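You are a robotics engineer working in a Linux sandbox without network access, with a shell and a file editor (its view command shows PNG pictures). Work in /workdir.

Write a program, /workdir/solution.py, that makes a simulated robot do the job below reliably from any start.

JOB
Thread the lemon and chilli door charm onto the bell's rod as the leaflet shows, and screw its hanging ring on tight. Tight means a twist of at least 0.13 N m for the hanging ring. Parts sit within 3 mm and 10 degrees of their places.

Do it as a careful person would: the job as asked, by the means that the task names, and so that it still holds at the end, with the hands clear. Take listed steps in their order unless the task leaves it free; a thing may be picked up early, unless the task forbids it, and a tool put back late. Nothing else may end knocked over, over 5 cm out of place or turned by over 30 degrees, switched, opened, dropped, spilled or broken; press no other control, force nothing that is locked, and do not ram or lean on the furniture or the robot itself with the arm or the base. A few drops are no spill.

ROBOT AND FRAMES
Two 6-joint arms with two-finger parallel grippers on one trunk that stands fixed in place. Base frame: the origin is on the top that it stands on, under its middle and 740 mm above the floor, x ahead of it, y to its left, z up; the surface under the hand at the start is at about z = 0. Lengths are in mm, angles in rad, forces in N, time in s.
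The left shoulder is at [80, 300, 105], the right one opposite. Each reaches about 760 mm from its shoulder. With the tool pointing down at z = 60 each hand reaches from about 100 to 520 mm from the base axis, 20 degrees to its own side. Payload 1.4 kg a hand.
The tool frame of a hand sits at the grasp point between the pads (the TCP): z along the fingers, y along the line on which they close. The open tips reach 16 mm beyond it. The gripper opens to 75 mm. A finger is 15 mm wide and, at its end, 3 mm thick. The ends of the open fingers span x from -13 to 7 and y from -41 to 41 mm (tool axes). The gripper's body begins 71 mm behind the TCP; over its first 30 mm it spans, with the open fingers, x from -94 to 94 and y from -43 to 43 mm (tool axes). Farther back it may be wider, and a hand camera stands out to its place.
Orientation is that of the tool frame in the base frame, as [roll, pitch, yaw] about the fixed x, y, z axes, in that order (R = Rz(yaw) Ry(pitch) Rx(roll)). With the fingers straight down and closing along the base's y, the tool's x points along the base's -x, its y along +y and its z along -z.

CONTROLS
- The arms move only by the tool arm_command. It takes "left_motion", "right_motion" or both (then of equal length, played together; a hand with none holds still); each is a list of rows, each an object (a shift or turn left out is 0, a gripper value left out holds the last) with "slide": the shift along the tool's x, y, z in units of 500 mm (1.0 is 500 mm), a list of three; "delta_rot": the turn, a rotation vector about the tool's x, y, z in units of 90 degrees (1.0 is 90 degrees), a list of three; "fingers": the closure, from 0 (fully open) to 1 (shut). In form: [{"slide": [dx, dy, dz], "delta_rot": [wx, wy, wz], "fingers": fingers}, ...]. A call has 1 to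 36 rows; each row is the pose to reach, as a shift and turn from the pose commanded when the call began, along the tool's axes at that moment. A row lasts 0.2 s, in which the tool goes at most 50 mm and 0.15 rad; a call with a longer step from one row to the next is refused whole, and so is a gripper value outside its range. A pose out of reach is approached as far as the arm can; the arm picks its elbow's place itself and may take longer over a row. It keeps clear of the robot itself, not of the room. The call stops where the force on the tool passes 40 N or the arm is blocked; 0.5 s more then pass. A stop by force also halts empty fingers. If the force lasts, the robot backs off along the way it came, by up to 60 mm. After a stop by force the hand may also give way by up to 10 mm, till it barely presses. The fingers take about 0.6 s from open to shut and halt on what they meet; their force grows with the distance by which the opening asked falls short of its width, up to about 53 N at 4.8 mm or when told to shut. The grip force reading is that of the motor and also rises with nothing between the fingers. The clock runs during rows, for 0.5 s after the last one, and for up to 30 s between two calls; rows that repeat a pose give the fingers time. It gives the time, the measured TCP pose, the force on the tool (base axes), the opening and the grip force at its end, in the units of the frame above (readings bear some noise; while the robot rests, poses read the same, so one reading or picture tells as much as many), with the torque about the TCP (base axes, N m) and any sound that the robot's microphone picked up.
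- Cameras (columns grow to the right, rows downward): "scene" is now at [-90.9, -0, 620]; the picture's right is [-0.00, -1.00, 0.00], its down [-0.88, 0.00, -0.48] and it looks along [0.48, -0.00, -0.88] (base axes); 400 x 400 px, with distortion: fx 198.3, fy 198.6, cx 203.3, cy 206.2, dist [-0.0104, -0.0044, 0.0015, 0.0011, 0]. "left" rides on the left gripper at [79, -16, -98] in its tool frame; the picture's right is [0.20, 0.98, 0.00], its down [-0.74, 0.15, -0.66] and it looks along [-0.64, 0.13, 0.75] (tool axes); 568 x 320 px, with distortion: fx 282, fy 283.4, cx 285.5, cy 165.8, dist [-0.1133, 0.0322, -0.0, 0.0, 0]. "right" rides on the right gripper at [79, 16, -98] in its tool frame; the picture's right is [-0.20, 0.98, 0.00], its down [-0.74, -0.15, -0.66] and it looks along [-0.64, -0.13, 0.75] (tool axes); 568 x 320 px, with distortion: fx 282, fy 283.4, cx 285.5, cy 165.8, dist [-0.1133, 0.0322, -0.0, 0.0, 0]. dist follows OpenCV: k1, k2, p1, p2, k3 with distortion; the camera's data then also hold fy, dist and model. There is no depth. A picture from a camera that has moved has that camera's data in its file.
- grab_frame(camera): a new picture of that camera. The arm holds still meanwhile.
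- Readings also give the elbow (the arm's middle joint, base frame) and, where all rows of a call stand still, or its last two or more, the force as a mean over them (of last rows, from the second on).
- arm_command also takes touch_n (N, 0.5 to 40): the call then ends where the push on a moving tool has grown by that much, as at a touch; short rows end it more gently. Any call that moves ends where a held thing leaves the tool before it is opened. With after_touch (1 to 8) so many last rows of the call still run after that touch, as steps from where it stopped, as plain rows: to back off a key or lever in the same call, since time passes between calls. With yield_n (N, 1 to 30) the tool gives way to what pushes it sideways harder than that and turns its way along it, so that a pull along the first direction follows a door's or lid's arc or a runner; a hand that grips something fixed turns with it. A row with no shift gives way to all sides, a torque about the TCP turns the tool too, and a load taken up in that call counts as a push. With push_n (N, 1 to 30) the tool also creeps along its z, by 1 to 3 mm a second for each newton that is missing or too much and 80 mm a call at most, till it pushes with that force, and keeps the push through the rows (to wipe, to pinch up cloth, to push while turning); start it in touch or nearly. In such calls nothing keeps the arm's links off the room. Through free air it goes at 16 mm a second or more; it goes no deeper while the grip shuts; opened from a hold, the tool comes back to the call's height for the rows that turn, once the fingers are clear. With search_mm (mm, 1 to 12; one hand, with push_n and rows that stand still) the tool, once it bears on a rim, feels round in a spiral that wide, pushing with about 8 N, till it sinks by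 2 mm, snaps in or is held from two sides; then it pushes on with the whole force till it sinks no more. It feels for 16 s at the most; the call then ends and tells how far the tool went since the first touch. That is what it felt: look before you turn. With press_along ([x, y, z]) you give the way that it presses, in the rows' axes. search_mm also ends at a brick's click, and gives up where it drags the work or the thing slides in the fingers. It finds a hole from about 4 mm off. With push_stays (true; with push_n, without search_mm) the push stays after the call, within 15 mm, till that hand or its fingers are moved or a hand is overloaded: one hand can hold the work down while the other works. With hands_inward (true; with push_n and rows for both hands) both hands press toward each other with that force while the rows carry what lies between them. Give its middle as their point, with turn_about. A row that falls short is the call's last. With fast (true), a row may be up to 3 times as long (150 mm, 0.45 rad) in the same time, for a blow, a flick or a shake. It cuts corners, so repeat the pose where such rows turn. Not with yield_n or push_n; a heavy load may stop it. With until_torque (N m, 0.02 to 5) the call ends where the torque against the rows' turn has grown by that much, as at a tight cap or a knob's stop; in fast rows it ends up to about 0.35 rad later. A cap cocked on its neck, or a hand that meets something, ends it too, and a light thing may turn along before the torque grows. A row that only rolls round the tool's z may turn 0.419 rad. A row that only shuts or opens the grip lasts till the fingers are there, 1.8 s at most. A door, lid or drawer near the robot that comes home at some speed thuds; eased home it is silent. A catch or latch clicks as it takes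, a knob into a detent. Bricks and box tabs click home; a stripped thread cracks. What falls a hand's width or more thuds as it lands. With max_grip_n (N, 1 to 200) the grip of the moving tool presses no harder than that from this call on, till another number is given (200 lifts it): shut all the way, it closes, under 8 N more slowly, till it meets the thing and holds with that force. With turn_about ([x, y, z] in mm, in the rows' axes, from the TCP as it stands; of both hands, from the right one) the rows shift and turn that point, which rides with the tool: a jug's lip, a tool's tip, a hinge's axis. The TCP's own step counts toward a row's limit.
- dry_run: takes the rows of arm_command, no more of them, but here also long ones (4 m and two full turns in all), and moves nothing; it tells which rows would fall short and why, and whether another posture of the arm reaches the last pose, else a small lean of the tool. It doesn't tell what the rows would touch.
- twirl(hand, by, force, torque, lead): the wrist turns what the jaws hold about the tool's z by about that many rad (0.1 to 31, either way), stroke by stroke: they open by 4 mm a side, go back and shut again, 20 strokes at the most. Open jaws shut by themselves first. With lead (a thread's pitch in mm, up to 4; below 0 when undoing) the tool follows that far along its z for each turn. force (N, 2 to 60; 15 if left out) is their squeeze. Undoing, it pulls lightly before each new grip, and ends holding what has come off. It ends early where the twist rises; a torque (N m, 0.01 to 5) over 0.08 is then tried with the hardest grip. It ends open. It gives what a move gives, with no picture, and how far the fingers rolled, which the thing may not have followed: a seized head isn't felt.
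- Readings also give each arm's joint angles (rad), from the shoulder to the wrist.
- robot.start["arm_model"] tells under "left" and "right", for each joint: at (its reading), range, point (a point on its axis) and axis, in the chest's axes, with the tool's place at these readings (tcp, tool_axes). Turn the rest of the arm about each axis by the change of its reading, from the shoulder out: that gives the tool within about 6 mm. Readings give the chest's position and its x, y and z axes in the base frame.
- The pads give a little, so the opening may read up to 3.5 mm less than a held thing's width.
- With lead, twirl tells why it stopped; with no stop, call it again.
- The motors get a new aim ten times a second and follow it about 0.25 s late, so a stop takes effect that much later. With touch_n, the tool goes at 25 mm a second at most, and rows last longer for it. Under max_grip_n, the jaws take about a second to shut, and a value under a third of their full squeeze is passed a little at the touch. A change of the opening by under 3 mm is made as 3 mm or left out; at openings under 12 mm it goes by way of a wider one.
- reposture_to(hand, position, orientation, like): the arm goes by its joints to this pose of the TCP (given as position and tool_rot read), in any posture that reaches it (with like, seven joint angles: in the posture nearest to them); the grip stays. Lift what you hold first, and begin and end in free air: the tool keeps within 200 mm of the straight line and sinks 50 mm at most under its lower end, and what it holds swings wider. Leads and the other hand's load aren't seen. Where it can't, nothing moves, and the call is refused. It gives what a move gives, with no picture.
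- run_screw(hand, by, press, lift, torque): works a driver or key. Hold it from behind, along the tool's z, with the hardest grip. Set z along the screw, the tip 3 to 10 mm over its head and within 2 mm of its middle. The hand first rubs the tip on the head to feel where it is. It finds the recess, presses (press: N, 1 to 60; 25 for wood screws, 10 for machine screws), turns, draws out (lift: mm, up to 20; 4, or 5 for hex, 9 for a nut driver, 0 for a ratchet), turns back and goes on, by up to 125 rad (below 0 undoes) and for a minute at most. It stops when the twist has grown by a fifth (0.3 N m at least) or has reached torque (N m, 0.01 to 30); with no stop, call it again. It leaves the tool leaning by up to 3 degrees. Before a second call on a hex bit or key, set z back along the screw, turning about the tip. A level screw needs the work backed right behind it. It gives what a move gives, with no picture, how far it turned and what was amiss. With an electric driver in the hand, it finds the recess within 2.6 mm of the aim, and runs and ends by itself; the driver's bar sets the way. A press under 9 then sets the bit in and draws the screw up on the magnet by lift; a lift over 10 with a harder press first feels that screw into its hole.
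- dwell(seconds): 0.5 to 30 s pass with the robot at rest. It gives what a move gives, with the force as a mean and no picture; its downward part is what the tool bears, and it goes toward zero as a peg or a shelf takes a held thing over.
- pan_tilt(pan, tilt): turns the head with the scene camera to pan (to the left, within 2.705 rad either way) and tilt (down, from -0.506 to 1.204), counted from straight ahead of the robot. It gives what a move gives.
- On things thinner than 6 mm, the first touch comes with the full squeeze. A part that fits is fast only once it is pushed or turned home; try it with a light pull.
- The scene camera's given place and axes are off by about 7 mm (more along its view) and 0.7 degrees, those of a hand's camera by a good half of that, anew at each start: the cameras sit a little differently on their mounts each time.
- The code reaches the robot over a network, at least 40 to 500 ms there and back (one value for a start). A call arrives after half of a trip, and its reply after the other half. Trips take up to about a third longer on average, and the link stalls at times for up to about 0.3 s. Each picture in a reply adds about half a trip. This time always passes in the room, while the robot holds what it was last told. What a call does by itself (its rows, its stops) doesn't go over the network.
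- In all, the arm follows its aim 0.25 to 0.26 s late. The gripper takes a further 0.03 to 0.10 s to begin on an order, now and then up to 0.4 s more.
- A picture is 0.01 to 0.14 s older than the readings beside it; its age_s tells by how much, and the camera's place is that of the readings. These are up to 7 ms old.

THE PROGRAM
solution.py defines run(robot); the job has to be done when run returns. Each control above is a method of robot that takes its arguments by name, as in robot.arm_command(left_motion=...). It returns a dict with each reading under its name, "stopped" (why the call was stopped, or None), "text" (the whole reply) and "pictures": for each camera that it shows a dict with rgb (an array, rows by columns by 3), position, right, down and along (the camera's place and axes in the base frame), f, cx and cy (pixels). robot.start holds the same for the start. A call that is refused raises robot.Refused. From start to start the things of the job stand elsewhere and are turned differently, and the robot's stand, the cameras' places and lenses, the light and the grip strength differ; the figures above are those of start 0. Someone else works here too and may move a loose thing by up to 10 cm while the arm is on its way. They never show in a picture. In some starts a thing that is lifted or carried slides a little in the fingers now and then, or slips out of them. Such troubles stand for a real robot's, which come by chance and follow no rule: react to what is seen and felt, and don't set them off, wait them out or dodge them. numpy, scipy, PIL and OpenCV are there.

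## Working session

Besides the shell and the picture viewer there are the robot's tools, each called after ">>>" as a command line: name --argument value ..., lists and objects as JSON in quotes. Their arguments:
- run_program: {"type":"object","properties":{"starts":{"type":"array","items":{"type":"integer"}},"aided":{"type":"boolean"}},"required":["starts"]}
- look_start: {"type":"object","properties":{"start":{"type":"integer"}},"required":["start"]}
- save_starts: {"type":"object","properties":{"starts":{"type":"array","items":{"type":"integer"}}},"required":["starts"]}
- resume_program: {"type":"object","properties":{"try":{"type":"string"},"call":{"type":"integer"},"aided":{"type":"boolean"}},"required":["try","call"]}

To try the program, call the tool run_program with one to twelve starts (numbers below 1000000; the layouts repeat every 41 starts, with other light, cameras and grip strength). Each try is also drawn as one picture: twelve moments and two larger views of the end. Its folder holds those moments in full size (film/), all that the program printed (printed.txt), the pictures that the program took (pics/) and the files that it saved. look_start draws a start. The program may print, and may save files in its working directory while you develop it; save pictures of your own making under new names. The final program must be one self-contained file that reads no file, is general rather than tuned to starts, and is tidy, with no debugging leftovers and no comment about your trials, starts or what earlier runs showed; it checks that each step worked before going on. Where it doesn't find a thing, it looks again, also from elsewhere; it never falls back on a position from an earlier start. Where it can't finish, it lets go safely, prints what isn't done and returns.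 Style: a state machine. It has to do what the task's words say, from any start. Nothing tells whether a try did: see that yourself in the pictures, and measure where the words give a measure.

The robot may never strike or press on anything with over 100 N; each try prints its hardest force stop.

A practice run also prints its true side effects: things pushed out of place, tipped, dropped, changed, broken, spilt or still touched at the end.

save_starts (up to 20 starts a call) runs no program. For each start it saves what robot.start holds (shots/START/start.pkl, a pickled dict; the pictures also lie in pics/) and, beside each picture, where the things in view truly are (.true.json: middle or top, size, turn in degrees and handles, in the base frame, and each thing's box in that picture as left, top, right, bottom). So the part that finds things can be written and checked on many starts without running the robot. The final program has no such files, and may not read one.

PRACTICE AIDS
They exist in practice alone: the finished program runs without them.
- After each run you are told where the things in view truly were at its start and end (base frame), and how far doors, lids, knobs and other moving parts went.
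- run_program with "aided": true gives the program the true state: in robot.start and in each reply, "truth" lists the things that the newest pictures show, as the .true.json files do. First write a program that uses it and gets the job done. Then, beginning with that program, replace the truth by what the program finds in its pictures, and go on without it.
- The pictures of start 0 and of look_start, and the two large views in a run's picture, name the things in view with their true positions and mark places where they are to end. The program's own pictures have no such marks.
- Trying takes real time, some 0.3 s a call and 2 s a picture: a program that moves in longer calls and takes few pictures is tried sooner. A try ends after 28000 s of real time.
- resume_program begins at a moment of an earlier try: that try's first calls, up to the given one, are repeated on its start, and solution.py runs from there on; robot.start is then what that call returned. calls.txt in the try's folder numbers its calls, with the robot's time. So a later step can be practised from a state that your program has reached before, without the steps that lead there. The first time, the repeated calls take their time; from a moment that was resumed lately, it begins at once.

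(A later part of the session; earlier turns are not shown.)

```bash
cd /workdir && cat src/60_rig.py src/30_shapes.py
```

```text
# ------------------------------------------------------------------------------ moving and looking

# A fading shake at the end of a move frees the joints from their friction.
SETTLING = np.array([(1 - k / 10) * np.array([np.cos(2.1 * k), np.sin(2.1 * k),
                                              np.cos(1.6 * k + 1)]) for k in range(1, 11)])
GRIP_N = 25


def rows_to(arm, poses, **more):
    """The rows of a command that leads through read poses."""
    steps = inverse(arm.aim) @ poses
    return [{"slide": list(shift / 500), "delta_rot": list(turn / (np.pi / 2)), **more}
            for shift, turn in zip(place(steps), rotvec(axes(steps)))]


def closure(width):
    return float(np.clip(1 - width / FULL_OPENING, 0, 1))


class Rig:
    """The robot's controls, in terms of true poses and free paths."""

    def __init__(self, robot):
        self.robot = robot
        self.arms = [Arm("left", robot.start), Arm("right", robot.start)]
        self.room = Room(self.arms)
        self.gains = {name: white_balance(picture)
                      for name, picture in robot.start["pictures"].items()}
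        self.rng = np.random.default_rng(0)
        self.stop = None              # why the last call ended early

    def command(self, arm, rows, **options):
        """One call for one arm.  Returns whether it ran to its end."""
        try:
            reply = self.robot.arm_command(**{arm.name + "_motion": rows}, **options)
        except self.robot.Refused as refusal:
            raise Setback(f"a move was refused: {refusal}") from refusal
        for each in self.arms:
            each.note(reply)
        short = [key for key in reply if "out of reach" in key]
        self.stop = reply["stopped"] or (short[0] if short else None)
        if self.stop:
            arm.aim = arm.read
        if "would meet" in reply["text"]:
            self.room.caution = min(self.room.caution + 6, 18)
        return not self.stop

    def play(self, arm, q, shake=0.0, **options):
        """Go through the postures q, a row for each; shake is the settling's size in mm."""
        poses = arm.reading(np.atleast_2d(q))
        if np.any(shake):
            poses = np.concatenate([poses, shifted(poses[-1], shake * SETTLING)])
        for part in np.array_split(poses, len(poses) // 31 + 1):
            if not self.command(arm, rows_to(arm, part), **options):
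                return False
            arm.aim = part[-1]
        if np.min(shake) >= 1:
            arm.aim = nudged(arm.aim, 0.5 * step_between(arm.aim, arm.read))
        return True

    def permits(self, reach):
        """Ask the robot whether the hand may go a way, and a little nearer to its arm's base."""
        arm, goal = reach.arm, reach.way[-1]
        inward = unit((arm.point[0] - place(goal)) * [1, 1, 0])
        q = arm.solve(np.array([*reach.way, shifted(goal, 2 * inward)]))
        poses = arm.reading(np.vstack([np.linspace(arm.q, q[0], 8)[1:-1], q]))
        rows = rows_to(arm, poses, fingers=closure(reach.opening))
        try:
            reply = self.robot.dry_run(**{arm.name + "_motion": rows})
        except self.robot.Refused:
            return False
        short = reply.get(f"{arm.name} hand would fall short", "").split("(")[0]
        return all(int(row) <= len(rows) - len(q) for row in re.findall(r"\d+", short))

    def aimed_at(self, arm):
        """The true pose that the last command stands for."""
        return arm.tool(arm.angles(arm.aim))

    def glide(self, arm, *goals, mm=12.0, rad=0.06, shake=0.0, **options):
        """Move the tool in straight lines.  Returns whether it got to the last goal."""
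        corners = [self.aimed_at(arm), *goals]
        q = arm.solve(np.concatenate([straight_line(a, b, mm, rad)
                                      for a, b in zip(corners, corners[1:])]))
        if arm.leeway(q).min() < -0.02:
            raise Setback(f"a straight move is out of the {arm.name} arm's reach")
        return self.play(arm, q, shake, **options)

    def withdraw(self, arm):
        """Take a hand out of close quarters, by the way that was noted when it went in."""
        way, arm.way_out, before = arm.way_out, [], arm.read
        if way and not self.glide(arm, *way, mm=8):
            if len(way) > 1 or arm.load or norm(place(arm.read - before)) > 2:
                arm.way_out = way[-1:]
            raise Setback(f"the {arm.name} arm was stopped: {self.stop}")

    def travel(self, arm, goal, shake=1.5):
        """Go to a posture along a free path."""
        self.withdraw(arm)
        nodes = self.room.route(arm, arm.angles(arm.aim), goal, self.rng)
        way = np.vstack([joint_line(arm, a, b, 28, 0.1) for a, b in zip(nodes, nodes[1:])])
        if not self.play(arm, way, shake):
            passed = np.vstack([nodes[0], way])[:np.argmin(norm(way - arm.q)) + 1]
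            arm.way_out = list(arm.tool(passed[:-4:-1]))
            raise Setback(f"the {arm.name} arm was stopped: {self.stop}")

    def set_opening(self, arm, width):
        self.command(arm, [{"fingers": closure(width)}])

    def grip(self, arm, force=GRIP_N):
        self.command(arm, [{"fingers": 1.0}], max_grip_n=force)

    def park(self, arm):
        """Put the arm out to its side, clear of the other arm and of the scene camera's view."""
        if np.abs(arm.parked - arm.q).max() > 0.05:
            self.travel(arm, arm.parked, shake=0)

    def look(self, arm):
        picture = self.robot.grab_frame(camera=arm.name)["pictures"][arm.name]
        view = View(picture, arm.tool() @ arm.lens, self.gains[arm.name])
        hand = [mapped(arm.tool(), piece) for piece in hand_pieces(arm.width)]
        view.hidden = view.cover(hand, 3)
        return view

    def look_from_head(self):
        picture = self.robot.grab_frame(camera="scene")["pictures"]["scene"]
        return View(picture, camera_pose(picture), self.gains["scene"])

    def turn_head(self, pan, tilt):
        self.robot.pan_tilt(pan=pan, tilt=tilt)

    def viewpoints(self, arm, target, distances, tilts, below=(10, 22), aside=12, count=600):
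        """Random postures in which the hand's camera sees a point beyond the fingertips.

        The ranges give its distance, the tool's tilt, and how many degrees the point lies below
        the camera's axis and to its side.
        """
        uniform = self.rng.uniform
        azimuth = heading(target - arm.point[0]) + uniform(-1.9, 1.9, count)
        R = tool_axes(azimuth, uniform(*tilts, count) * DEG)
        sight = unit(np.c_[np.tan(uniform(-aside, aside, count) * DEG),
                           -np.tan(uniform(*below, count) * DEG), np.ones(count)])
        in_tool = mapped(arm.lens, sight * uniform(*distances, (count, 1)))
        q = arm.solve(pose(R, target - turned(R, in_tool)))
        return q[arm.leeway(q) > 0.05]

    def would_show(self, arm, q, points):
        """Whether the points would show beside the open fingers, in each of the postures q."""
        view = View(self.robot.start["pictures"][arm.name], arm.lens, self.gains[arm.name])
        view.hidden = view.cover(hand_pieces(FULL_OPENING), 14)
        return view.shows(view.pixels(mapped(inverse(arm.tool(q)), points)), 14)

    def first_free(self, arm, q, merit, other_q=None):
        """Of the postures q, the best that keeps clear; the other arm may be given postures."""
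        for group in np.array_split(q[np.argsort(-merit)], len(q) // 20 + 1):
            if len(group):
                free = self.room.clearance(arm, group, other_q) > TRAVEL_MARGIN + 3
                if free.any():
                    return group[np.argmax(free)]
        return None
# ------------------------------------------------------------------------------ colours
# Each function tells from 0 to 1 how well white-balanced pixels match a material.

def tints(rgb):
    """Log ratios of red and of blue to green, and the brightness (the table's is about 1)."""
    logs = np.log(rgb + 0.03)
    return logs[..., 0] - logs[..., 1], logs[..., 2] - logs[..., 1], rgb[..., 1]


def yellow(rgb):
    r, b, _ = tints(rgb)
    return ramp(b, -0.45, -0.75) * ramp(r, 0.30, 0.20) * ramp(r, -0.25, -0.12)


def brass(rgb):
    r, b, _ = tints(rgb)
    return ramp(b + r, -0.22, -0.42) * ramp(r, 0.02, 0.10) * ramp(r, 0.65, 0.5)


def wood(rgb):
    r, b, _ = tints(rgb)
    return ramp(r, 0.09, 0.18) * ramp(r, 0.8, 0.6) * ramp(b + r, -0.5, -0.3) * ramp(b, 0.05, -0.05)


def red(rgb):
    r, b, _ = tints(rgb)
    return ramp(r + b, 0.25, 0.5) * ramp(r, 0.3, 0.5)


def green(rgb):
    r, b, _ = tints(rgb)
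    return ramp(r, -0.12, -0.3) * ramp(b, -0.1, -0.3)


def steel(rgb):
    r, b, _ = tints(rgb)
    return ramp(b - r, -0.05, 0.1)


def shade(rgb):
    return ramp(rgb[..., 1], 0.6, 0.3)


def pitch_dark(rgb):
    return ramp(rgb[..., 1], 0.2, 0.08)


def black(rgb):
    r, b, v = tints(rgb)
    return ramp(v, 0.55, 0.38) * ramp(np.abs(r), 0.22, 0.12) * ramp(b, -0.2, -0.08)


# ------------------------------------------------------------------------------ shapes

class Shape:
    """A union of convex pieces of one colour; each piece is given by its corners.

    A flat mark on a surface is seen only from the side that it is facing.
    """

    def __init__(self, colour, pieces, facing=None):
        self.colour, self.corners, self.facing = colour, np.vstack(pieces), facing
        ends = np.cumsum([len(piece) for piece in pieces])
        self.pieces = np.split(np.arange(ends[-1]), ends[:-1])


def box(low, high):
    return np.array(list(itertools.product(*zip(low, high))), float)


def slab(half, top, bevel=0.7):
    return np.vstack([box([*-half, bevel], [*half, top - bevel]),
                      box([*(bevel - half), 0], [*(half - bevel), top])])


def hoop(middle, normal, radius, count=24):
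    across = turned(swing(Z, normal), X) if normal[2] > -0.999 else X
    spokes = turned(rot(unit(normal), np.arange(count) * 2 * np.pi / count), across)
    return np.asarray(middle, float) + radius * spokes


def lathe(*profile, count=32):
    """A convex solid of revolution about z from (radius, z) pairs."""
    return np.vstack([hoop(z * Z, Z, radius, count) for radius, z in profile])


def tube(spine):
    """Convex pieces along a spine of (x, y, z, radius) rows."""
    spine = np.array(spine, float)
    ahead = unit(np.gradient(spine[:, :3], axis=0))
    hoops = [hoop(row[:3], way, row[3], 16) for row, way in zip(spine, ahead)]
    return [np.vstack(pair) for pair in zip(hoops, hoops[1:])]


def mouths(colour, radius, half):
    """The two dark ends of a hole along z."""
    return [Shape(colour, [hoop(half * end, Z, radius)], end) for end in (Z, -Z)]


def balls_along(a, b, radius, count):
    return np.c_[np.linspace(a, b, count), np.full(count, radius)]


def moved_balls(T, balls):
    middles = mapped(T, balls[:, :3])
    return np.concatenate([middles, np.broadcast_to(balls[:, 3:], middles.shape[:-1] + (1,))], -1)


# ------------------------------------------------------------------------------ the things
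# Block, board, tray and leaflet have their origin on the table and y toward the back wall.

TABLE_HALF, TABLE_MIDDLE = np.array([700.0, 400.0]), 25 * Y           # in the block's frame
BLOCK_HALF, BLOCK_TOP = np.array([65.0, 65.0]), 20.0
BOARD_HALF, BOARD_TOP = np.array([85.0, 80.0]), 10.0
TRAY_HALF, TRAY_FLOOR, TRAY_RIM = np.array([85.0, 120.0]), 4.0, 12.0
BELL_TOP, ROD_TOP = 60.0, 208.0
BLOCK = [Shape(wood, [slab(BLOCK_HALF, BLOCK_TOP), lathe((37, BLOCK_TOP), (37, 28))])]
BOARD = [Shape(wood, [slab(BOARD_HALF, BOARD_TOP)])]
TRAY = [Shape(steel, [np.vstack([hoop([*(corner * (TRAY_HALF - 12)), z], Z, radius)
                                 for corner in itertools.product((1, -1), (1, -1))
                                 for z, radius in [(0, 9), (11, 12)]])])]
PEG_BALLS = np.array([[x, y, z, 3.5] for x, y in [(-40, 35), (45, 35), (0, -45)]
                      for z in (15, 21)])
BELL_BALLS = np.vstack([[[0, 0, 28, 28], [0, 0, 43, 20]],
                        np.c_[hoop(20 * Z, Z, 30, 16), np.full(16, 9)]])
ROD_BALLS = balls_along(BELL_TOP * Z, (ROD_TOP - 3) * Z, 3.5, 28)

# The card leans back.  Its print, as cells of little (+) and much (#) ink, identifies it.
LEAFLET_SIZE, LEAFLET_FOOT, LEAFLET_LEAN = np.array([420.0, 297.0]), -96.0, 30.5 * DEG
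LEAFLET_CARD = pose(rot(X, -LEAFLET_LEAN), LEAFLET_FOOT * Y)
LEAFLET_PRINT = """
    .++.+.+++.+.....++++......................
    .++++++++.+.++++++#+......................
    .+.......+.....##+.....+#+.....++#......+.
    ...............++......+.........+........
    ............#+......##......#+......++....
    ............#+.....+##......#.......#+....
    ....+.......+.......+.......#.......#+....
    ....##......##......++......#+......##....
    .+.....+++.....++#.....+.#.....++.........
    .+...............+............++..........
    ....#+......#+......++.......+............
    ...+##......##......##......+#............
    ....#+......#+......++....................
    ....#+......#+......++.....+#++...........
    .....................+++.+###++...........
    ..........#+.................+##+.........
    .........###+.............+.########+.....
    ..........##.............############.....
    ..........##.............###########......
    ..........##................######........
    ..........+...................++..........""".split()


def rod_shapes(bare_from):
    return [Shape(brass, [lathe((2.5, bare_from), (2.5, ROD_TOP - 3), (1, ROD_TOP), count=16)])]


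# A part has its origin in the middle of its hole, and the hole along z.
#   shapes, mouths: what is seen of it      balls: what it fills
#   core: balls that touch its outline from whatever side it is seen, the fattest first
#   half: half the hole's length            rests: its poses when it lies on a flat top
#   round: whether it looks the same when spun about its hole or turned end for end
@dataclass(eq=False)
class Kind:
    name: str
    shapes: list
    mouths: list
    balls: np.ndarray
    core: np.ndarray
    half: float
    rests: np.ndarray
    round: bool


POD = np.array([[-30.8, 2.7, 0, 4.2], [-27.8, 2.6, 0, 7.2], [-20.8, 1.7, 0, 8.4],
                [-10.8, 0.8, 0, 8.2], [1.2, 0.3, 0, 8.4], [11.2, 0.7, 0, 8.0],
                [21.2, 1.9, 0, 7.0], [31.2, 3.8, 0, 5.2], [41.2, 6.4, 0, 3.1],
                [52.4, 10.2, 0, 0.7]])
STEM = np.array([[-31.5, 2.2, 0, 2.9], [-38, 3.8, 0, 2.0], [-44.5, 9.5, 0, 1.7]])
EYE_MIDDLE = 20.8 * Z
EYE = np.array([[*(EYE_MIDDLE + 12.1 * rot(Y, a)[:, 2]), 2.8]
                for a in np.arange(-1, 26) * 15 * DEG])


def resting(*rows):
    """Poses from a height, a tilt about x and a spin about the hole."""
    height, tilt, spin = np.array(rows, float).T
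    return pose(rot(X, tilt * DEG) @ rot(Z, spin * DEG), height[:, None] * Z)


def chilli(name, colour):
    pod = [np.clip(piece, [-99, -99, -7], [99, 99, 7]) for piece in tube(POD)]
    balls = np.vstack([POD, STEM, (POD[2:-1] + POD[3:]) / 2])
    balls[:, 3] = np.clip(balls[:, 3], 2, 7.5)
    return Kind(name, [Shape(colour, pod), Shape(green, tube(STEM))], [], balls,
                POD[[4, 1, 2, 3, 5, 6, 7, 8, 9]], 7.0,
                resting((7, 0, 0), (9, -56, 0), (9, -124, 0), (7, 180, 0)), False)


BEAD = Kind("coal bead", [Shape(black, [lathe((6, -8), (11.5, -4), (11.5, 4), (6, 8))])],
            mouths(pitch_dark, 3.7, 7.2), np.c_[hoop(0 * Z, Z, 4.5, 6), np.full(6, 7.7)],
            np.array([[0, 0, 0, 10.3]]), 8.0,
            resting((8, 0, 0), (10.5, 45, 0), (11.3, 90, 0)), True)
LEMON = Kind("lemon", [Shape(yellow, [lathe(*[(22.65 * np.cos(a) ** 0.85, 25.7 * np.sin(a))
                                              for a in np.linspace(-1.38, 1.38, 17)])])],
             mouths(shade, 3.7, 23.8), balls_along(-3 * Z, 3 * Z, 22.5, 2),
             np.array([[0, 0, 0, 22.6]]), 25.0,
             resting((25, 0, 0), (24, 50, 0), (22.4, 90, 0)), True)
CHILLIES = GREEN, RED = chilli("green chilli", green), chilli("red chilli", red)
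RING = Kind("hanging ring", [Shape(brass, [lathe((7.45, -6.5), (7.45, 7.2))] + tube(EYE)[1:-1])],
            [], np.vstack([[[0, 0, 0, 7.6]], EYE[1:-2:2]]),
            np.vstack([[[0, 0, 0, 7.2]], EYE[1:-2:2]]), 6.5,
            resting((8.4, 100, 0), (8.6, 78, 0), (14, 120, 0), (11, 105, 45), (11, 105, -45)),
            False)
KINDS = [LEMON, RED, GREEN, RING, BEAD]

# The leaflet's steps: the part, the height at which its middle comes to rest on the rod, and for
# a chilli its turn about the rod, as the leaflet's view from above shows it.
Step = namedtuple("Step", "kind seat yaw")
STEPS = [Step(BEAD, 68.0, None), Step(LEMON, 101.0, None), Step(GREEN, 133.0, 1 * DEG),
         Step(RED, 147.0, 170 * DEG), Step(GREEN, 161.0, 15.5 * DEG),
         Step(RED, 175.0, 186.5 * DEG), Step(GREEN, 189.0, -7 * DEG), Step(RING, 205.5, None)]
RING_DRAG = -3 * DEG                  # how far the ring takes the top chilli along as it seats
TIGHT_NM = 0.13
FLIP, HALF_TURN = pose(rot(X, np.pi)), pose(rot(Z, np.pi))


def look_alikes(kind, count):
    """Turns of a part that change nothing; count is the number of spins for a round one."""
    if not kind.round:
        return np.array([np.eye(4), HALF_TURN][:1 + (kind is RING)])
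    spins = pose(rot(Z, np.arange(count) * 2 * np.pi / count))
    return np.concatenate([spins, spins @ FLIP])


class Part:
    def __init__(self, kind, T, score=0.0):
        self.kind, self.pose, self.score = kind, T, score
        self.sunk = 0.0               # how much lower than that it seemed to lie

    def balls(self):
        return moved_balls(self.pose, self.kind.balls)

    def roll(self):
        """How far a chilli is rolled about its length; 0 if it lies about right side up."""
        roll = np.arctan2(self.pose[2, 1], self.pose[2, 2])
        return roll if self.kind in CHILLIES and abs(roll) > 22 * DEG else 0.0


# ------------------------------------------------------------------------------ the hands

def finger_pieces(width):
    """The convex pieces of both fingers' ends in the tool frame, as the own camera sees them."""
    sections = [(14.8, -5.3, 6.55, 0.0, 2.9, 2.9), (-10.6, -28.4, 5.95, 0.85, 7.8, 3.1),
                (-57.2, -71.0, 5.2, 5.2, 28.0, 11.2)]
    pieces = []
    for side in (1, -1):
        cuts = [[[x, side * (width / 2 + y), z]
                 for x, y in [(far, inner), (near, inner), (near, outer), (far, far_outer)]]
                for z, far, near, inner, outer, far_outer in sections]
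        pieces += [np.vstack(pair) for pair in zip(cuts, cuts[1:])]
    return pieces


def hand_pieces(width):
    """Convex pieces that take in all of the hand that can show in a picture."""
    roots = [np.vstack([box([-75, side * (width / 2 + 5), -72], [9, side * (width / 2 + 18), -57]),
                        box([-20, side * (width / 2 + 5), -72], [9, side * (width / 2 + 31), -54])])
             for side in (1, -1)]
    return finger_pieces(width) + roots + [box([-85, -48, -90], [12, 48, -70])]


def finger_balls():
    """Balls that fill a finger whose inner face is at y = 0."""
    rows = []
    for z, radius in [(14.5, 1.5), (10, 2), (5, 2.5), (-1, 3.2), (-8, 4), (-17, 5.5), (-28, 8),
                      (-42, 11.5), (-58, 16)]:
        far = np.interp(z, [-46, -41, -30, -15.5, 16], [-99, -80, -55, -36, -4.5]) + 0.7 * radius
        near = 7 - 0.7 * radius
        count = int((near - far) / max(1.7 * radius, 4.5)) + 2
        rows.append(balls_along([far, radius, z], [near, radius, z], radius, count))
    return np.vstack(rows)


FINGER_BALLS = finger_balls()


def hand_balls(side, width):
    finger = FINGER_BALLS + [0, width / 2, 0, 0]
    rail = [[x, y, -81, 17] for x in (-85, -58, -30, -3) for y in (-30, 0, 30)]
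    motor = [[-44, 0, z, 33] for z in (-112, -135)]
    stalk = balls_along([-10, -5 * side, -130], [70, -15 * side, -110], 8, 7)
    return np.vstack([finger, finger * [1, -1, 1, 1], rail, motor, stalk,
                      [[86, -17.4 * side, -106, 17]]])
```

```bash
cd /workdir && cat src/40_vision.py; cat dev/sm.py; cat dev/views.py; cat dev/w2.py
```

```text
# ------------------------------------------------------------------------------ pictures

def white_balance(picture):
    """Channel gains that make the table in a camera's picture grey."""
    rgb = picture["rgb"].reshape(-1, 3) / 140.0
    r, b, v = tints(rgb)
    plain = (np.abs(r) < 0.3) & (np.abs(b) < 0.3) & (v > np.median(v)) & (v < 1.7)
    return np.exp(-np.array([np.median(r[plain]), 0, np.median(b[plain])]))


class View:
    """A picture, with the pose of its camera and the spread of that pose's error."""

    SPREAD = np.repeat([0.9, 0.25 * DEG], 3)           # of a calibrated hand's camera

    def __init__(self, picture, camera, gains):
        self.pose, self.spread = camera, self.SPREAD
        self.focal = np.array([picture["f"], picture["fy"]])
        self.middle = np.array([picture["cx"], picture["cy"]])
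        self.lens = np.array(picture["dist"], float)
        image = cv2.GaussianBlur(picture["rgb"].astype(np.float32), (0, 0), 0.6) * gains
        self.image = (image / np.percentile(image[..., 1], 75)).astype(np.float32)
        self.size = np.array(image.shape[1::-1])
        self.hidden = np.zeros(image.shape[:2], np.uint8)

    def pin(self):
        """Take this camera's pose as exact: what is fitted is then placed relative to it."""
        self.spread = np.full(6, 1e-5)
        return self

    def flat(self, points):
        """Pinhole coordinates of points."""
        seen = (points - place(self.pose)) @ axes(self.pose)
        return seen[..., :2] / np.maximum(seen[..., 2:], 3)

    def pixels(self, points):
        k1, k2, p1, p2, k3 = self.lens
        xy = np.clip(self.flat(points), -4, 4)
        x, y = xy[..., 0], xy[..., 1]
        r = np.minimum(x * x + y * y, 2.2)
        bent = xy * (1 + r * (k1 + r * (k2 + r * k3)))[..., None]
        bent += np.stack([2 * p1 * x * y + p2 * (r + 2 * x * x),
                          p1 * (r + 2 * y * y) + 2 * p2 * x * y], -1)
        return bent * self.focal + self.middle

    def rays(self, pixels):
        matrix = np.c_[np.diag([*self.focal, 0])[:, :2], [*self.middle, 1]]
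        xy = cv2.undistortPoints(np.reshape(pixels, (-1, 1, 2)).astype(float), matrix, self.lens)
        return unit(np.c_[xy[:, 0], np.ones(len(xy))]) @ axes(self.pose).T

    def on_level(self, pixels, z):
        """Where the pixels' rays meet the level z; far away if they point above the horizon."""
        rays, eye = self.rays(pixels), place(self.pose)
        return eye + rays * ((eye[2] - z) / np.maximum(-rays[:, 2:], 1e-3))

    def scale(self, point):
        """Pixels per mm at a point."""
        return self.focal[0] / np.maximum(dot(point - place(self.pose), self.pose[:3, 2]), 3)

    def pick(self, image, pixels):
        at = np.clip(np.rint(pixels).astype(int), 0, self.size - 1)
        return image[at[..., 1], at[..., 0]]

    def shows(self, pixels, border=3):
        inside = np.all((pixels > border) & (pixels < self.size - 1 - border), axis=-1)
        return inside & (self.pick(self.hidden, pixels) == 0)

    def cover(self, pieces, margin=0):
        """A mask of convex pieces, given by their corners, grown by a margin in pixels."""
        mask = np.zeros_like(self.hidden)
        for corners in pieces:
            hull = cv2.convexHull(self.flat(corners).astype(np.float32), returnPoints=False)[:, 0]
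            rim = np.linspace(corners[hull], corners[np.roll(hull, -1)], 4, endpoint=False)
            polygon = self.pixels(rim.transpose(1, 0, 2).reshape(-1, 3))
            cv2.fillPoly(mask, [np.rint(polygon * 8).astype(np.int32)], 1, shift=3)
        return grown(mask, margin)

    def cover_balls(self, balls):
        mask = np.zeros_like(self.hidden)
        ahead = (balls[:, :3] - place(self.pose)) @ self.pose[:3, 2] > balls[:, 3] + 10
        balls = balls[ahead & (norm(self.flat(balls[:, :3])) < 1.5)]
        radii = balls[:, 3] * self.scale(balls[:, :3]) * np.hypot(1, norm(self.flat(balls[:, :3])))
        for pixel, radius in zip(self.pixels(balls[:, :3]), radii):
            cv2.circle(mask, tuple(int(v) for v in np.rint(pixel)), int(radius + 1.5), 1, -1)
        return mask

    def silhouette(self, shapes, T, margin=0):
        return self.cover([mapped(T, shape.corners[piece])
                           for shape in shapes for piece in shape.pieces], margin)

    def hide(self, shapes, T):
        self.hidden = self.hidden | self.silhouette(shapes, T, 2)

    def outline(self, shape, T):
        """Evenly spaced points on the visible outline of a shape, their pixels and normals."""
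        corners = mapped(T, shape.corners)
        if shape.facing is not None:
            if unit(place(self.pose) - corners[0]) @ axes(T) @ shape.facing < 0.45:
                return corners[:0], None, None
        flat = self.flat(corners) * self.focal
        hulls = [piece[cv2.convexHull(flat[piece].astype(np.float32), returnPoints=False)[:, 0]]
                 for piece in shape.pieces]
        a, b = np.concatenate(hulls), np.concatenate([np.roll(hull, -1) for hull in hulls])
        length = np.clip(norm(flat[b] - flat[a]), 1e-9, 900)
        way = unit(flat[b] - flat[a])
        outward, ends = np.c_[way[:, 1], -way[:, 0]], np.cumsum(length)
        marks = np.arange(0.7, ends[-1], 2.5)
        edge = np.searchsorted(ends, marks)
        share = ((ends[edge] - marks) / length[edge])[:, None]
        points = corners[a[edge]] * share + corners[b[edge]] * (1 - share)
        pixels = self.pixels(points)
        keep = self.shows(pixels)
        if len(hulls) > 1:
            probe = self.flat(points) * self.focal + 0.7 * outward[edge]
            beyond = probe @ outward.T - dot(flat[a], outward)
            firsts = np.cumsum([0] + [len(hull) for hull in hulls[:-1]])
            keep &= np.maximum.reduceat(beyond, firsts, axis=1).min(axis=1) > 0
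        along = unit(self.pixels(points + 0.01 * unit(corners[b] - corners[a])[edge]) - pixels)
        return points[keep], pixels[keep], np.c_[along[:, 1], -along[:, 0]][keep]

    def edges(self, pixels, normals, colour, reach):
        """For each outline pixel, the way along its normal to where the colour ends, and how
        clear that edge is (0 to 1)."""
        steps = np.arange(-reach - 2.5, reach + 2.6, 0.5)
        line = pixels[:, None] + normals[:, None] * steps[:, None]
        seen = cv2.remap(self.image, line.astype(np.float32), None, cv2.INTER_LINEAR,
                         borderMode=cv2.BORDER_REPLICATE)
        like, change = colour(seen), norm(seen[:, 6:-2] - seen[:, 2:-6])
        before, here, after = change[:, :-2], change[:, 1:-1], change[:, 2:]
        contrast = here / (norm(seen[:, 5:-5]) + 0.3)
        clear = ramp(contrast, 0.03, 0.16) * ((here >= before) & (here > after))
        clear *= np.maximum(like[:, :-10], like[:, 2:-8]) * self.shows(line[:, 5:-5], 1)
        clear *= 1 - 0.7 * like[:, 10:]
        best = np.argmax(clear * (1 + contrast) / (1 + (steps[5:-5] / reach) ** 2), axis=1)
        at = np.arange(len(pixels)), best
        bend = np.minimum(before[at] - 2 * here[at] + after[at], -1e-6)
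        between = np.clip((before[at] - after[at]) / (2 * bend), -1, 1)
        return steps[5:-5][best] + 0.5 * between, clear[at]

    def pull(self, points, normals):
        """How far each point's pixel goes along its normal for a mm along x, y and z."""
        moves = self.pixels(points[:, None] + 0.01 * np.eye(3)) - self.pixels(points)[:, None]
        return dot(moves, normals[:, None]) / 0.01


def grown(mask, margin):
    kernel = cv2.getStructuringElement(cv2.MORPH_ELLIPSE, (2 * abs(margin) + 1,) * 2)
    return cv2.dilate(mask, kernel) if margin >= 0 else cv2.erode(mask, kernel)


# ------------------------------------------------------------------------------ outline fit

class Body:
    """Shapes at a guessed pose, with that guess's spread (shifts, then turns) along given axes."""

    def __init__(self, shapes, guess, spread, along=np.eye(3)):
        self.shapes, self.guess, self.pose = shapes, guess, guess
        spread = np.repeat(spread, 3) if len(spread) == 2 else np.array(spread, float)
        frame = block_diag(along, along)
        self.prior = frame / spread ** 2 @ frame.T
        self.support = 0.0            # share of the visible outline that lies on edges
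        self.closeness = 0.0          # the same, counting only the nearest misses
        self.matched = 0              # outline points that lie on edges, in each view
        self.information = None       # what the edges alone tell about the pose


def fit(bodies, views, reaches=(10, 7, 5, 3, 2, 2)):
    """Move the bodies, and the cameras within their spread, till outlines lie on edges.

    Earlier bodies hide later ones.  Each has one more unknown: by how many pixels blur swells
    its outline.  The cameras' fitted poses are returned; the views keep theirs.
    """
    cameras, first = [view.pose for view in views], 7 * len(bodies)
    masks = [view.hidden for view in views]
    swell = np.zeros(len(bodies))
    prior = block_diag(*[block_diag(body.prior, 0.25 ** -2) for body in bodies],
                       *[np.diag(view.spread ** -2.0) for view in views])
    for reach in reaches:
        away = np.concatenate(
            [np.r_[step_between(b.guess, b.pose), s] for b, s in zip(bodies, swell)]
            + [step_between(camera, view.pose) for camera, view in zip(cameras, views)])
        blocks = []
        for i, body in enumerate(bodies):
            body.matched, close, total = np.zeros(len(views)), 0, 1
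            for (k, view), shape in itertools.product(enumerate(views), body.shapes):
                points, pixels, normals = view.outline(shape, body.pose)
                if len(points) == 0:
                    continue
                miss, clear = view.edges(pixels, normals, shape.colour, reach)
                miss, pull = miss - swell[i], view.pull(points, normals)
                rows = np.zeros((len(points), len(prior)))
                rows[:, 7 * i:7 * i + 7] = np.c_[
                    pull, np.cross(points - place(body.pose), pull), np.ones(len(points))]
                rows[:, first + 6 * k:first + 6 * k + 6] = -np.c_[
                    pull, np.cross(points - place(view.pose), pull)]
                blocks.append((rows, miss, clear))
                body.matched[k] += np.sum(ramp(clear, 0.1, 0.4) * ramp(np.abs(miss), 1.6, 0.8))
                close += np.sum(ramp(clear, 0.1, 0.4) / (1 + (miss / 0.5) ** 2))
                total += len(points)
            body.support, body.closeness = body.matched.sum() / total, close / total
            if body is not bodies[-1]:
                for view in views:
                    view.hide(body.shapes, body.pose)
        for view, mask in zip(views, masks):
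            view.hidden = mask
        if not blocks:
            break
        rows, miss, clear = (np.concatenate(column) for column in zip(*blocks))
        step = np.zeros(len(prior))
        for width in (0.7 * reach, 0.45 * reach, 0.3 * reach):
            weight = clear / (1 + ((miss - rows @ step) / width) ** 2) ** 2 / max(1, width) ** 2
            normal = (rows.T * weight) @ rows
            step = np.linalg.solve(normal + prior, rows.T @ (weight * miss) - prior @ away)
        swell += step[6:first:7]
        for i, body in enumerate(bodies):
            own = slice(7 * i, 7 * i + 6)
            body.pose, body.information = nudged(body.pose, step[own]), normal[own, own]
        for view, own in zip(views, step[first:].reshape(-1, 6)):
            view.pose = nudged(view.pose, own)
    fitted = [view.pose for view in views]
    for view, camera in zip(views, cameras):
        view.pose = camera
    return fitted
"""summary of runs: setbacks with the line before, and the end"""
import os,sys,glob,re
for d in sorted(glob.glob(f'/workdir/runs/{sys.argv[1]}_start*'),key=lambda d:int(d.split('start')[1])):
    k=int(d.split('start')[1])
    if len(sys.argv)>2 and str(k) not in sys.argv[2:]: continue
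    L=open(d+('/dev.txt' if os.path.exists(d+'/dev.txt') else '/printed.txt')).read().splitlines(); print('==',k,'layout',k%41,'lay_downs',sum(' lay_down [' in l for l in L),'nudges',sum(' nudge ' in l for l in L),'pushes',sum(' push_down' in l for l in L),L[-1] if L else ''); last=None; n=0
    for i,l in enumerate(L):
        if re.match('[A-Z_]+: |Not done|Traceback|[A-Za-z]*Error|   HEARD',l):
            if l==last: n+=1; continue
            if n: print('     x',n+1); n=0
            if not l.startswith('Not done: step') or not last.startswith('Not done: step'): print('  ',(L[i-1].split()+['',''])[1] if 'FAILED' in L[i-1] else '',l[:130])
            last=l
    if n: print('     x',n+1)
from d import *
import re,os
def finds(run,kindname):
    """(rig, views, truth list) for each FIND of a kind in a run"""
    k=int(run.split('start')[1]); d=f'/workdir/runs/{run}'; tags=sorted(int(re.findall(r'state_(\d+)',f)[0]) for f in glob.glob(d+'/state_*'))
    rig=rig_from(run,tags[0],k%41); L=load(run); Ls=open(d+('/dev.txt' if os.path.exists(d+'/dev.txt') else '/printed.txt')).read().splitlines(); prev=0
    for j,l in enumerate(Ls):
        m=re.match(r' *\d+ #(\d+) (\w+)',l)
        if not m: continue
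        n=int(m.group(1))
        if m.group(2)=='find' and re.search(kindname,l+(Ls[j+1] if 'FAILED' in l else '')):
            V=[view_at(rig,L,i) for i in range(prev+1,n+1) if L['log'][i-1][0]=='grab_frame']
            yield rig,n,l,V,L['log'][n-1][2].get('truth')
        prev=n
def view_at(rig,L,i):
    n,k,x=L['log'][i-1]; r=[y for _,_,y in L['log'][:i] if 'left_position' in y][-1]
    for a in rig.arms: a.note(r)
    rig.robot=type('R',(),{'grab_frame':lambda s,camera:x})(); return rig.look(rig.arms[k['camera']=='right'])
from d import *
class Rb:
    def __init__(s,st): s.start=st
def restore(run,tag):
    d=pickle.load(open(f'/workdir/runs/{run}/state_{tag}.pkl','rb')); rig=Rig(Rb(d['start'])); K={k.name:k for k in KINDS}; P=lambda p:Part(K[p[0]],p[1],p[2])
    vars(rig.room).update(d['room']); rig.room.loose=[P(p) for p in d['loose']]; rig.room.threaded=[P(p) for p in d['threaded']]
    for a,s in zip(rig.arms,d['arms']): a.set_calibration(s.pop('cal')); l=s.pop('load'); a.load=l and P(l); vars(a).update(s)
    if hasattr(rig.room,'choose_parking'): rig.room.choose_parking()
    return rig
def at(run,call):
    import re
    tags=sorted(int(re.findall(r'state_(\d+)',f)[0]) for f in glob.glob(f'/workdir/runs/{run}/state_*')); rig=restore(run,max(t for t in tags if t<=call)); L=load(run)
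    x=[x for n,k,x in L['log'][:call] if n=='arm_command'][-1]
    for a in rig.arms: a.note(x)
    return rig,L
if __name__=='__main__':
  for run,call,i in [('036_start208',53,0),('036_start208',410,0),('036_start223',315,1),('036_start208',429,0),('036_start208',439,0),('036_start208',478,0)]:
    rig,L=at(run,call); a=rig.arms[i]; room=rig.room
    B=arm_balls(a,a.q[None],as_read=True); T=arm_balls(a,a.q[None])
    print(run,call,'robot gap',room.robot_gap(a,B,room.other(a).q),'cam',(B[0,-1,:3]-a.point[0]*[1,1,0]).round(),'wall',(mapped(inverse(room.block),T[0,:,:3])[:,1]+T[0,:,3]).max().round())
    foot=pose(p=a.point[0]*[1,1,0]); print('   foot',[(slab_gap(foot,np.array(h),t,B[0,:,:3])-B[0,:,3])[5:].min().round() for h,t in [([38,102],22),([42,48],70),([38,102],67)]],'mast',(np.hypot(B[0,:,0]+15,B[0,:,1])-50-B[0,:,3]).min().round())
```

```bash
cd /workdir && python dev/sm.py 041 | cut -c1-260; grep -n "sight\|pick\|FAILED\|find" runs/041_start268/dev.txt | sed -n 1,60p | cut -c1-200
```

```text
== 213 layout 8 lay_downs 2 nudges 0 pushes 0 calls 637 t 1552.9 real 2755 cpu 115
== 251 layout 5 lay_downs 3 nudges 0 pushes 0 calls 656 t 1555.5 real 2615 cpu 99
   #201 PICK: the fingers did not close on the green chilli
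== 254 layout 8 lay_downs 2 nudges 0 pushes 0 calls 650 t 1563.8 real 2721 cpu 116
   #177 PICK: the fingers did not close on the red chilli
== 263 layout 17 lay_downs 3 nudges 0 pushes 0 calls 653 t 1337.7 real 2243 cpu 85
   #159 PICK: the red chilli is not where it lay
== 265 layout 19 lay_downs 7 nudges 0 pushes 0 calls 744 t 1799.2 real 2826 cpu 108
       HEARD 120 ['heard: thud']
   #120 LINE_UP: the right arm was stopped: stopped in row 17 (right hand): the held thing left the tool; the commanded pose is now the me
== 266 layout 20 lay_downs 4 nudges 0 pushes 0 calls 658 t 1428.2 real 2423 cpu 102
   #169 LINE_UP: no free way for the left arm
== 268 layout 22 lay_downs 4 nudges 0 pushes 0 calls 719 t 1670.2 real 2623 cpu 97
   #135 LINE_UP: the green chilli and the rod don't show as expected
     x 3
   #164 FIND: the green chilli could not be measured
== 270 layout 24 lay_downs 3 nudges 0 pushes 0 calls 663 t 1484.8 real 2624 cpu 88
   #234 LAY_DOWN: the right arm was stopped: stopped in row 6 (right hand): the held thing left the tool; the commanded pose is now the me
== 271 layout 25 lay_downs 4 nudges 0 pushes 0 calls 670 t 1510.6 real 2540 cpu 104
== 272 layout 26 lay_downs 4 nudges 0 pushes 0 calls 753 t 1634.1 real 2585 cpu 118
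   #47 PICK: the coal bead is not where it lay
   #90 PICK: the left arm was stopped: stopped in row 10 (left hand): the held thing left the tool; the commanded pose is now the measure
   #98 FIND: the lemon could not be measured
       HEARD 130 ['heard: thud']
   #130 LINE_UP: the left arm was stopped: stopped in row 6 (left hand): the held thing left the tool; the commanded pose is now the measu
   #139 FIND: the lemon could not be measured
== 273 layout 27 lay_downs 4 nudges 0 pushes 0 calls 705 t 1480.6 real 2495 cpu 104
   #153 PICK: the red chilli is not where it lay
   #366 LINE_UP: the hanging ring and the rod don't show as expected
     x 3
== 278 layout 32 lay_downs 6 nudges 0 pushes 0 calls 887 t 2326.8 real 3477 cpu 153
   #119 THREAD: the lemon did not go over the rod's tip
     x 3
   #180 RECOVER: the left arm was stopped: stopped in row 14 (left hand): the held thing left the tool; the commanded pose is now the meas
   #188 FIND: the lemon could not be measured
   #398 PICK: the fingers did not close on the red chilli
   #510 FIND: the hanging ring could not be measured
   #529 PICK: the left arm was stopped: stopped in row 6 (left hand): the held thing left the tool; the commanded pose is now the measured
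3:  158 #51 find [32s cpu 3] coal  [284. 191.  18.] err [-0.8  0.9 -0.3] tilt 0/0 0.98 left az-10 t35 r-0 w23+16
4:  179 #59 pick [21s cpu 0] w 21.3 coal  [250. 198.  79.] err [-2.6  0.8  1.1] tilt 1/0
5:   sight 0.98 0.97 [30. 16.] [83. 57.] miss [ 0.6 -1.2 10.1] lean [-0.5 -0.6] tip [286.2  42.3 209.3]
6:   sight 0.96 0.97 [31. 16.] [88. 57.] miss [-2.4 -1.3  7.6] lean [ 0.4 -0.2] tip [286.7  43.3 209.4]
7:   sight 0.97 0.97 [31. 15.] [87. 57.] miss [1.1 0.3 7.9] lean [-0.1 -0.2] tip [286.5  43.2 209.3]
11:  244 #84 find [18s cpu 3] lemon [373. 272.  36.] err [-0.4  1.9  0.5] tilt 0/0 0.95 left az-59 t30 r0 w45+16
12:  267 #93 pick [23s cpu 0] w 43.8 lemon [357. 295.  92.] err [-0.2  2.9 -1.1] tilt 1/2
13:   sight 0.91 0.96 [74. 51.] [76. 81.] miss [-1.2  2.2 10.5] lean [0.9 0.1] tip [286.1  42.4 209.5]
14:   sight 0.89 0.96 [70. 52.] [77. 81.] miss [0.1 0.5 8.2] lean [0.1 0.3] tip [286.   42.3 209.6]
18:  336 #118 find [26s cpu 3] green [ 409. -163.   12.] err [-1.3 -1.6  0.5] tilt 0/0 yaw 2 0.81 right az-84 t30 r-0 w17+16
19:  363 #127 pick [27s cpu 0] w 14.7 green [ 407. -161.   69.] err [  3.3 -28.7  -2.3] tilt 0/0 yaw -8
20:   sight 0.23 0.65 [33. 22.] [31. 60.] miss [-25.   -5.4   6.2] lean [-0.3  7.2] tip [288.1  43.  208.7]
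21:  385 #135 line_up FAILED 
24:   sight 0.28 0.68 [27. 35.] [27. 71.] miss [-25.6  -4.4  10. ] lean [-0.1 -4.7] tip [288.2  44.6 210.3]
25:  394 #142 line_up FAILED 
28:   sight 0.20 0.60 [27. 15.] [32. 44.] miss [-27.3  -5.9   6.8] lean [-0.1  6.8] tip [288.6  43.8 209.2]
29:  404 #149 line_up FAILED 
32:  456 #164 find FAILED 
35:  467 #168 find [11s cpu 1] green [ 352. -321.    8.] err [-3.2 -1.5  0.5] tilt 0/0 yaw 2 0.82 right az6 t30 r-0 w17+16
36:  486 #176 pick [19s cpu 0] w 16.1 green [ 326. -326.   64.] err [-1.3 -2.5 -1.6] tilt 2/1 yaw 2
37:   sight 0.80 0.84 [92. 90.] [57. 67.] miss [-26.9   0.1  10.4] lean [-0.4  0.1] tip [287.9  42.  206.8]
38:   sight 0.79 0.88 [89. 84.] [68. 67.] miss [-0.4 -0.4  7.6] lean [-0.1  0.2] tip [288.2  42.  206.7]
42:  546 #198 find [16s cpu 6] red c [ 369. -161.   12.] err [-2.  -1.9  0.5] tilt 0/0 yaw 2 0.81 right az87 t-0 r-0 w17+16
43:  568 #206 pick [22s cpu 0] w 16.4 red c [ 370. -160.   70.] err [-1.3 -1.2 -0.6] tilt 1/0 yaw 2
45:  595 #216 find [13s cpu 1] red c [ 385. -324.    8.] err [-1.2 -2.6  0.5] tilt 0/0 yaw 1 0.85 right az-75 t30 r0 w17+16
46:  615 #224 pick [20s cpu 0] w 16.1 red c [ 376. -298.   65.] err [-1.4 -0.6 -1.6] tilt 1/1 yaw 1
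47:   sight 0.83 0.93 [95. 87.] [76. 62.] miss [26.1 -2.6  6.4] lean [0.2 0.3] tip [287.1  41.  206.8]
48:   sight 0.83 0.93 [94. 96.] [49. 64.] miss [-0.2  0.7  6.4] lean [ 0.7 -0.3] tip [287.   41.1 206.9]
52:  678 #250 find [16s cpu 5] green [ 280. -162.   12.] err [-1.1 -1.2  0.5] tilt 0/0 yaw 2 0.86 right az88 t0 r-0 w17+16
53:  699 #257 pick [20s cpu 0] w 16.4 green [ 281. -162.   70.] err [-0.4 -0.6 -1. ] tilt 1/0 yaw 1
55:  726 #266 find [12s cpu 3] green [ 299. -317.    8.] err [-1.3 -2.1  0.5] tilt 0/0 yaw 2 0.87 right az-74 t35 r0 w17+16
56:  747 #274 pick [21s cpu 1] w 16.1 green [ 289. -284.   67.] err [-2.1 -0.4 -0.7] tilt 0/0 yaw 1
57:   sight 0.78 0.87 [84. 87.] [42. 48.] miss [-23.7  -6.6   5.6] lean [0.4 0.8] tip [287.6  41.2 206.9]
58:   sight 0.80 0.92 [85. 87.] [59. 47.] miss [-1.   2.   7.5] lean [0.6 0.1] tip [287.7  41.2 206.9]
59:   sight 0.78 0.94 [83. 87.] [59. 48.] miss [-0.8  0.7  7.3] lean [ 0.3 -0.2] tip [288.   41.3 206.8]
63:  813 #300 find [13s cpu 5] red c [ 326. -160.   12.] err [-1.8 -0.9  0.5] tilt 0/0 yaw 2 0.87 right az-84 t-5 r0 w17+16
64:  841 #309 pick [28s cpu 0] w 16.1 red c [ 323. -162.   70.] err [-1.9 -1.2 -1. ] tilt 1/0 yaw 1
66:  868 #319 find [12s cpu 1] red c [ 344. -326.    8.] err [-2.1 -3.5  0.5] tilt 0/0 yaw 2 0.87 right az-75 t35 r-0 w17+16
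67:  891 #328 pick [24s cpu 1] w 16.1 red c [ 335. -291.   66.] err [-2.2 -0.3 -1. ] tilt 1/1 yaw 2
68:   sight 0.82 0.91 [90. 94.] [50. 36.] miss [25.2  3.9  5.6] lean [-0.8  0.5] tip [287.4  40.1 207. ]
69:   sight 0.84 0.78 [ 93. 103.] [22. 37.] miss [1.  0.4 8.1] lean [-0.4  0. ] tip [287.2  40.1 207. ]
70:   sight 0.82 0.79 [ 89. 107.] [24. 36.] miss [-1.3 -0.3  8.5] lean [-0.3 -0.2] tip [287.5  40.1 207.1]
71:   sight 0.84 0.80 [ 89. 108.] [24. 38.] miss [-0.5  0.7  8.1] lean [ 0.3 -0.1] tip [287.3  40.1 207. ]
75:  961 #357 find [13s cpu 5] green [ 169. -147.    8.] err [-2.1  1.   0.5] tilt 0/0 yaw 2 0.83 right az80 t0 r0 w17+16
76:  985 #365 pick [24s cpu 0] w 16.1 green [ 170. -147.   66.] err [-1.5  0.9 -0.9] tilt 0/0 yaw 2
78: 1013 #375 find [10s cpu 1] green [ 145. -120.    8.] err [-1.1  0.4  0.5] tilt 0/0 yaw 1 0.83 right az135 t30 r0 w17+16
79: 1035 #383 pick [22s cpu 0] w 16.1 green [ 166. -140.   68.] err [ 0.7 -1.   0.6] tilt 2/0 yaw 0
80:   sight 0.80 0.92 [95. 97.] [15. 21.] miss [-23.3   4.    7.3] lean [-0.4 -0.9] tip [287.8  41.2 207.2]
81:   sight 0.80 0.84 [97. 90.] [20. 21.] miss [-0.   0.8  7.4] lean [-0.1 -0.7] tip [288.4  40.9 207.1]
85: 1095 #405 find [22s cpu 5] hangi [381. 188.  16.] err [-2.2  0.8 -0. ] tilt 100/100 yaw -0 0.88 left az104 t-15 r-0 w30+16
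86: 1116 #413 pick [21s cpu 0] w 28.3 hangi [375. 198.  74.] err [-0.7  1.1 -1.4] tilt 102/100 yaw -179
87:   sight 0.76 0.87 [103.  49.] [26. 14.] miss [ 2.1 -0.5  9.2] lean [-0.8  0. ] tip [286.5  41.4 208.1]
88:   sight 0.87 0.86 [119.  46.] [26. 13.] miss [0.4 1.2 6.6] lean [-1.3  0.2] tip [286.5  41.8 208.3]
89:   sight 0.86 0.80 [126.  46.] [23. 13.] miss [-0.9 -1.7  7.6] lean [ 0.  -0.3] tip [286.7  42.6 208.3]
90:   sight 0.88 0.82 [125.  49.] [23. 14.] miss [-0.1 -0.3  7.8] lean [-0.1 -0.1] tip [286.7  42.4 208.3]
```

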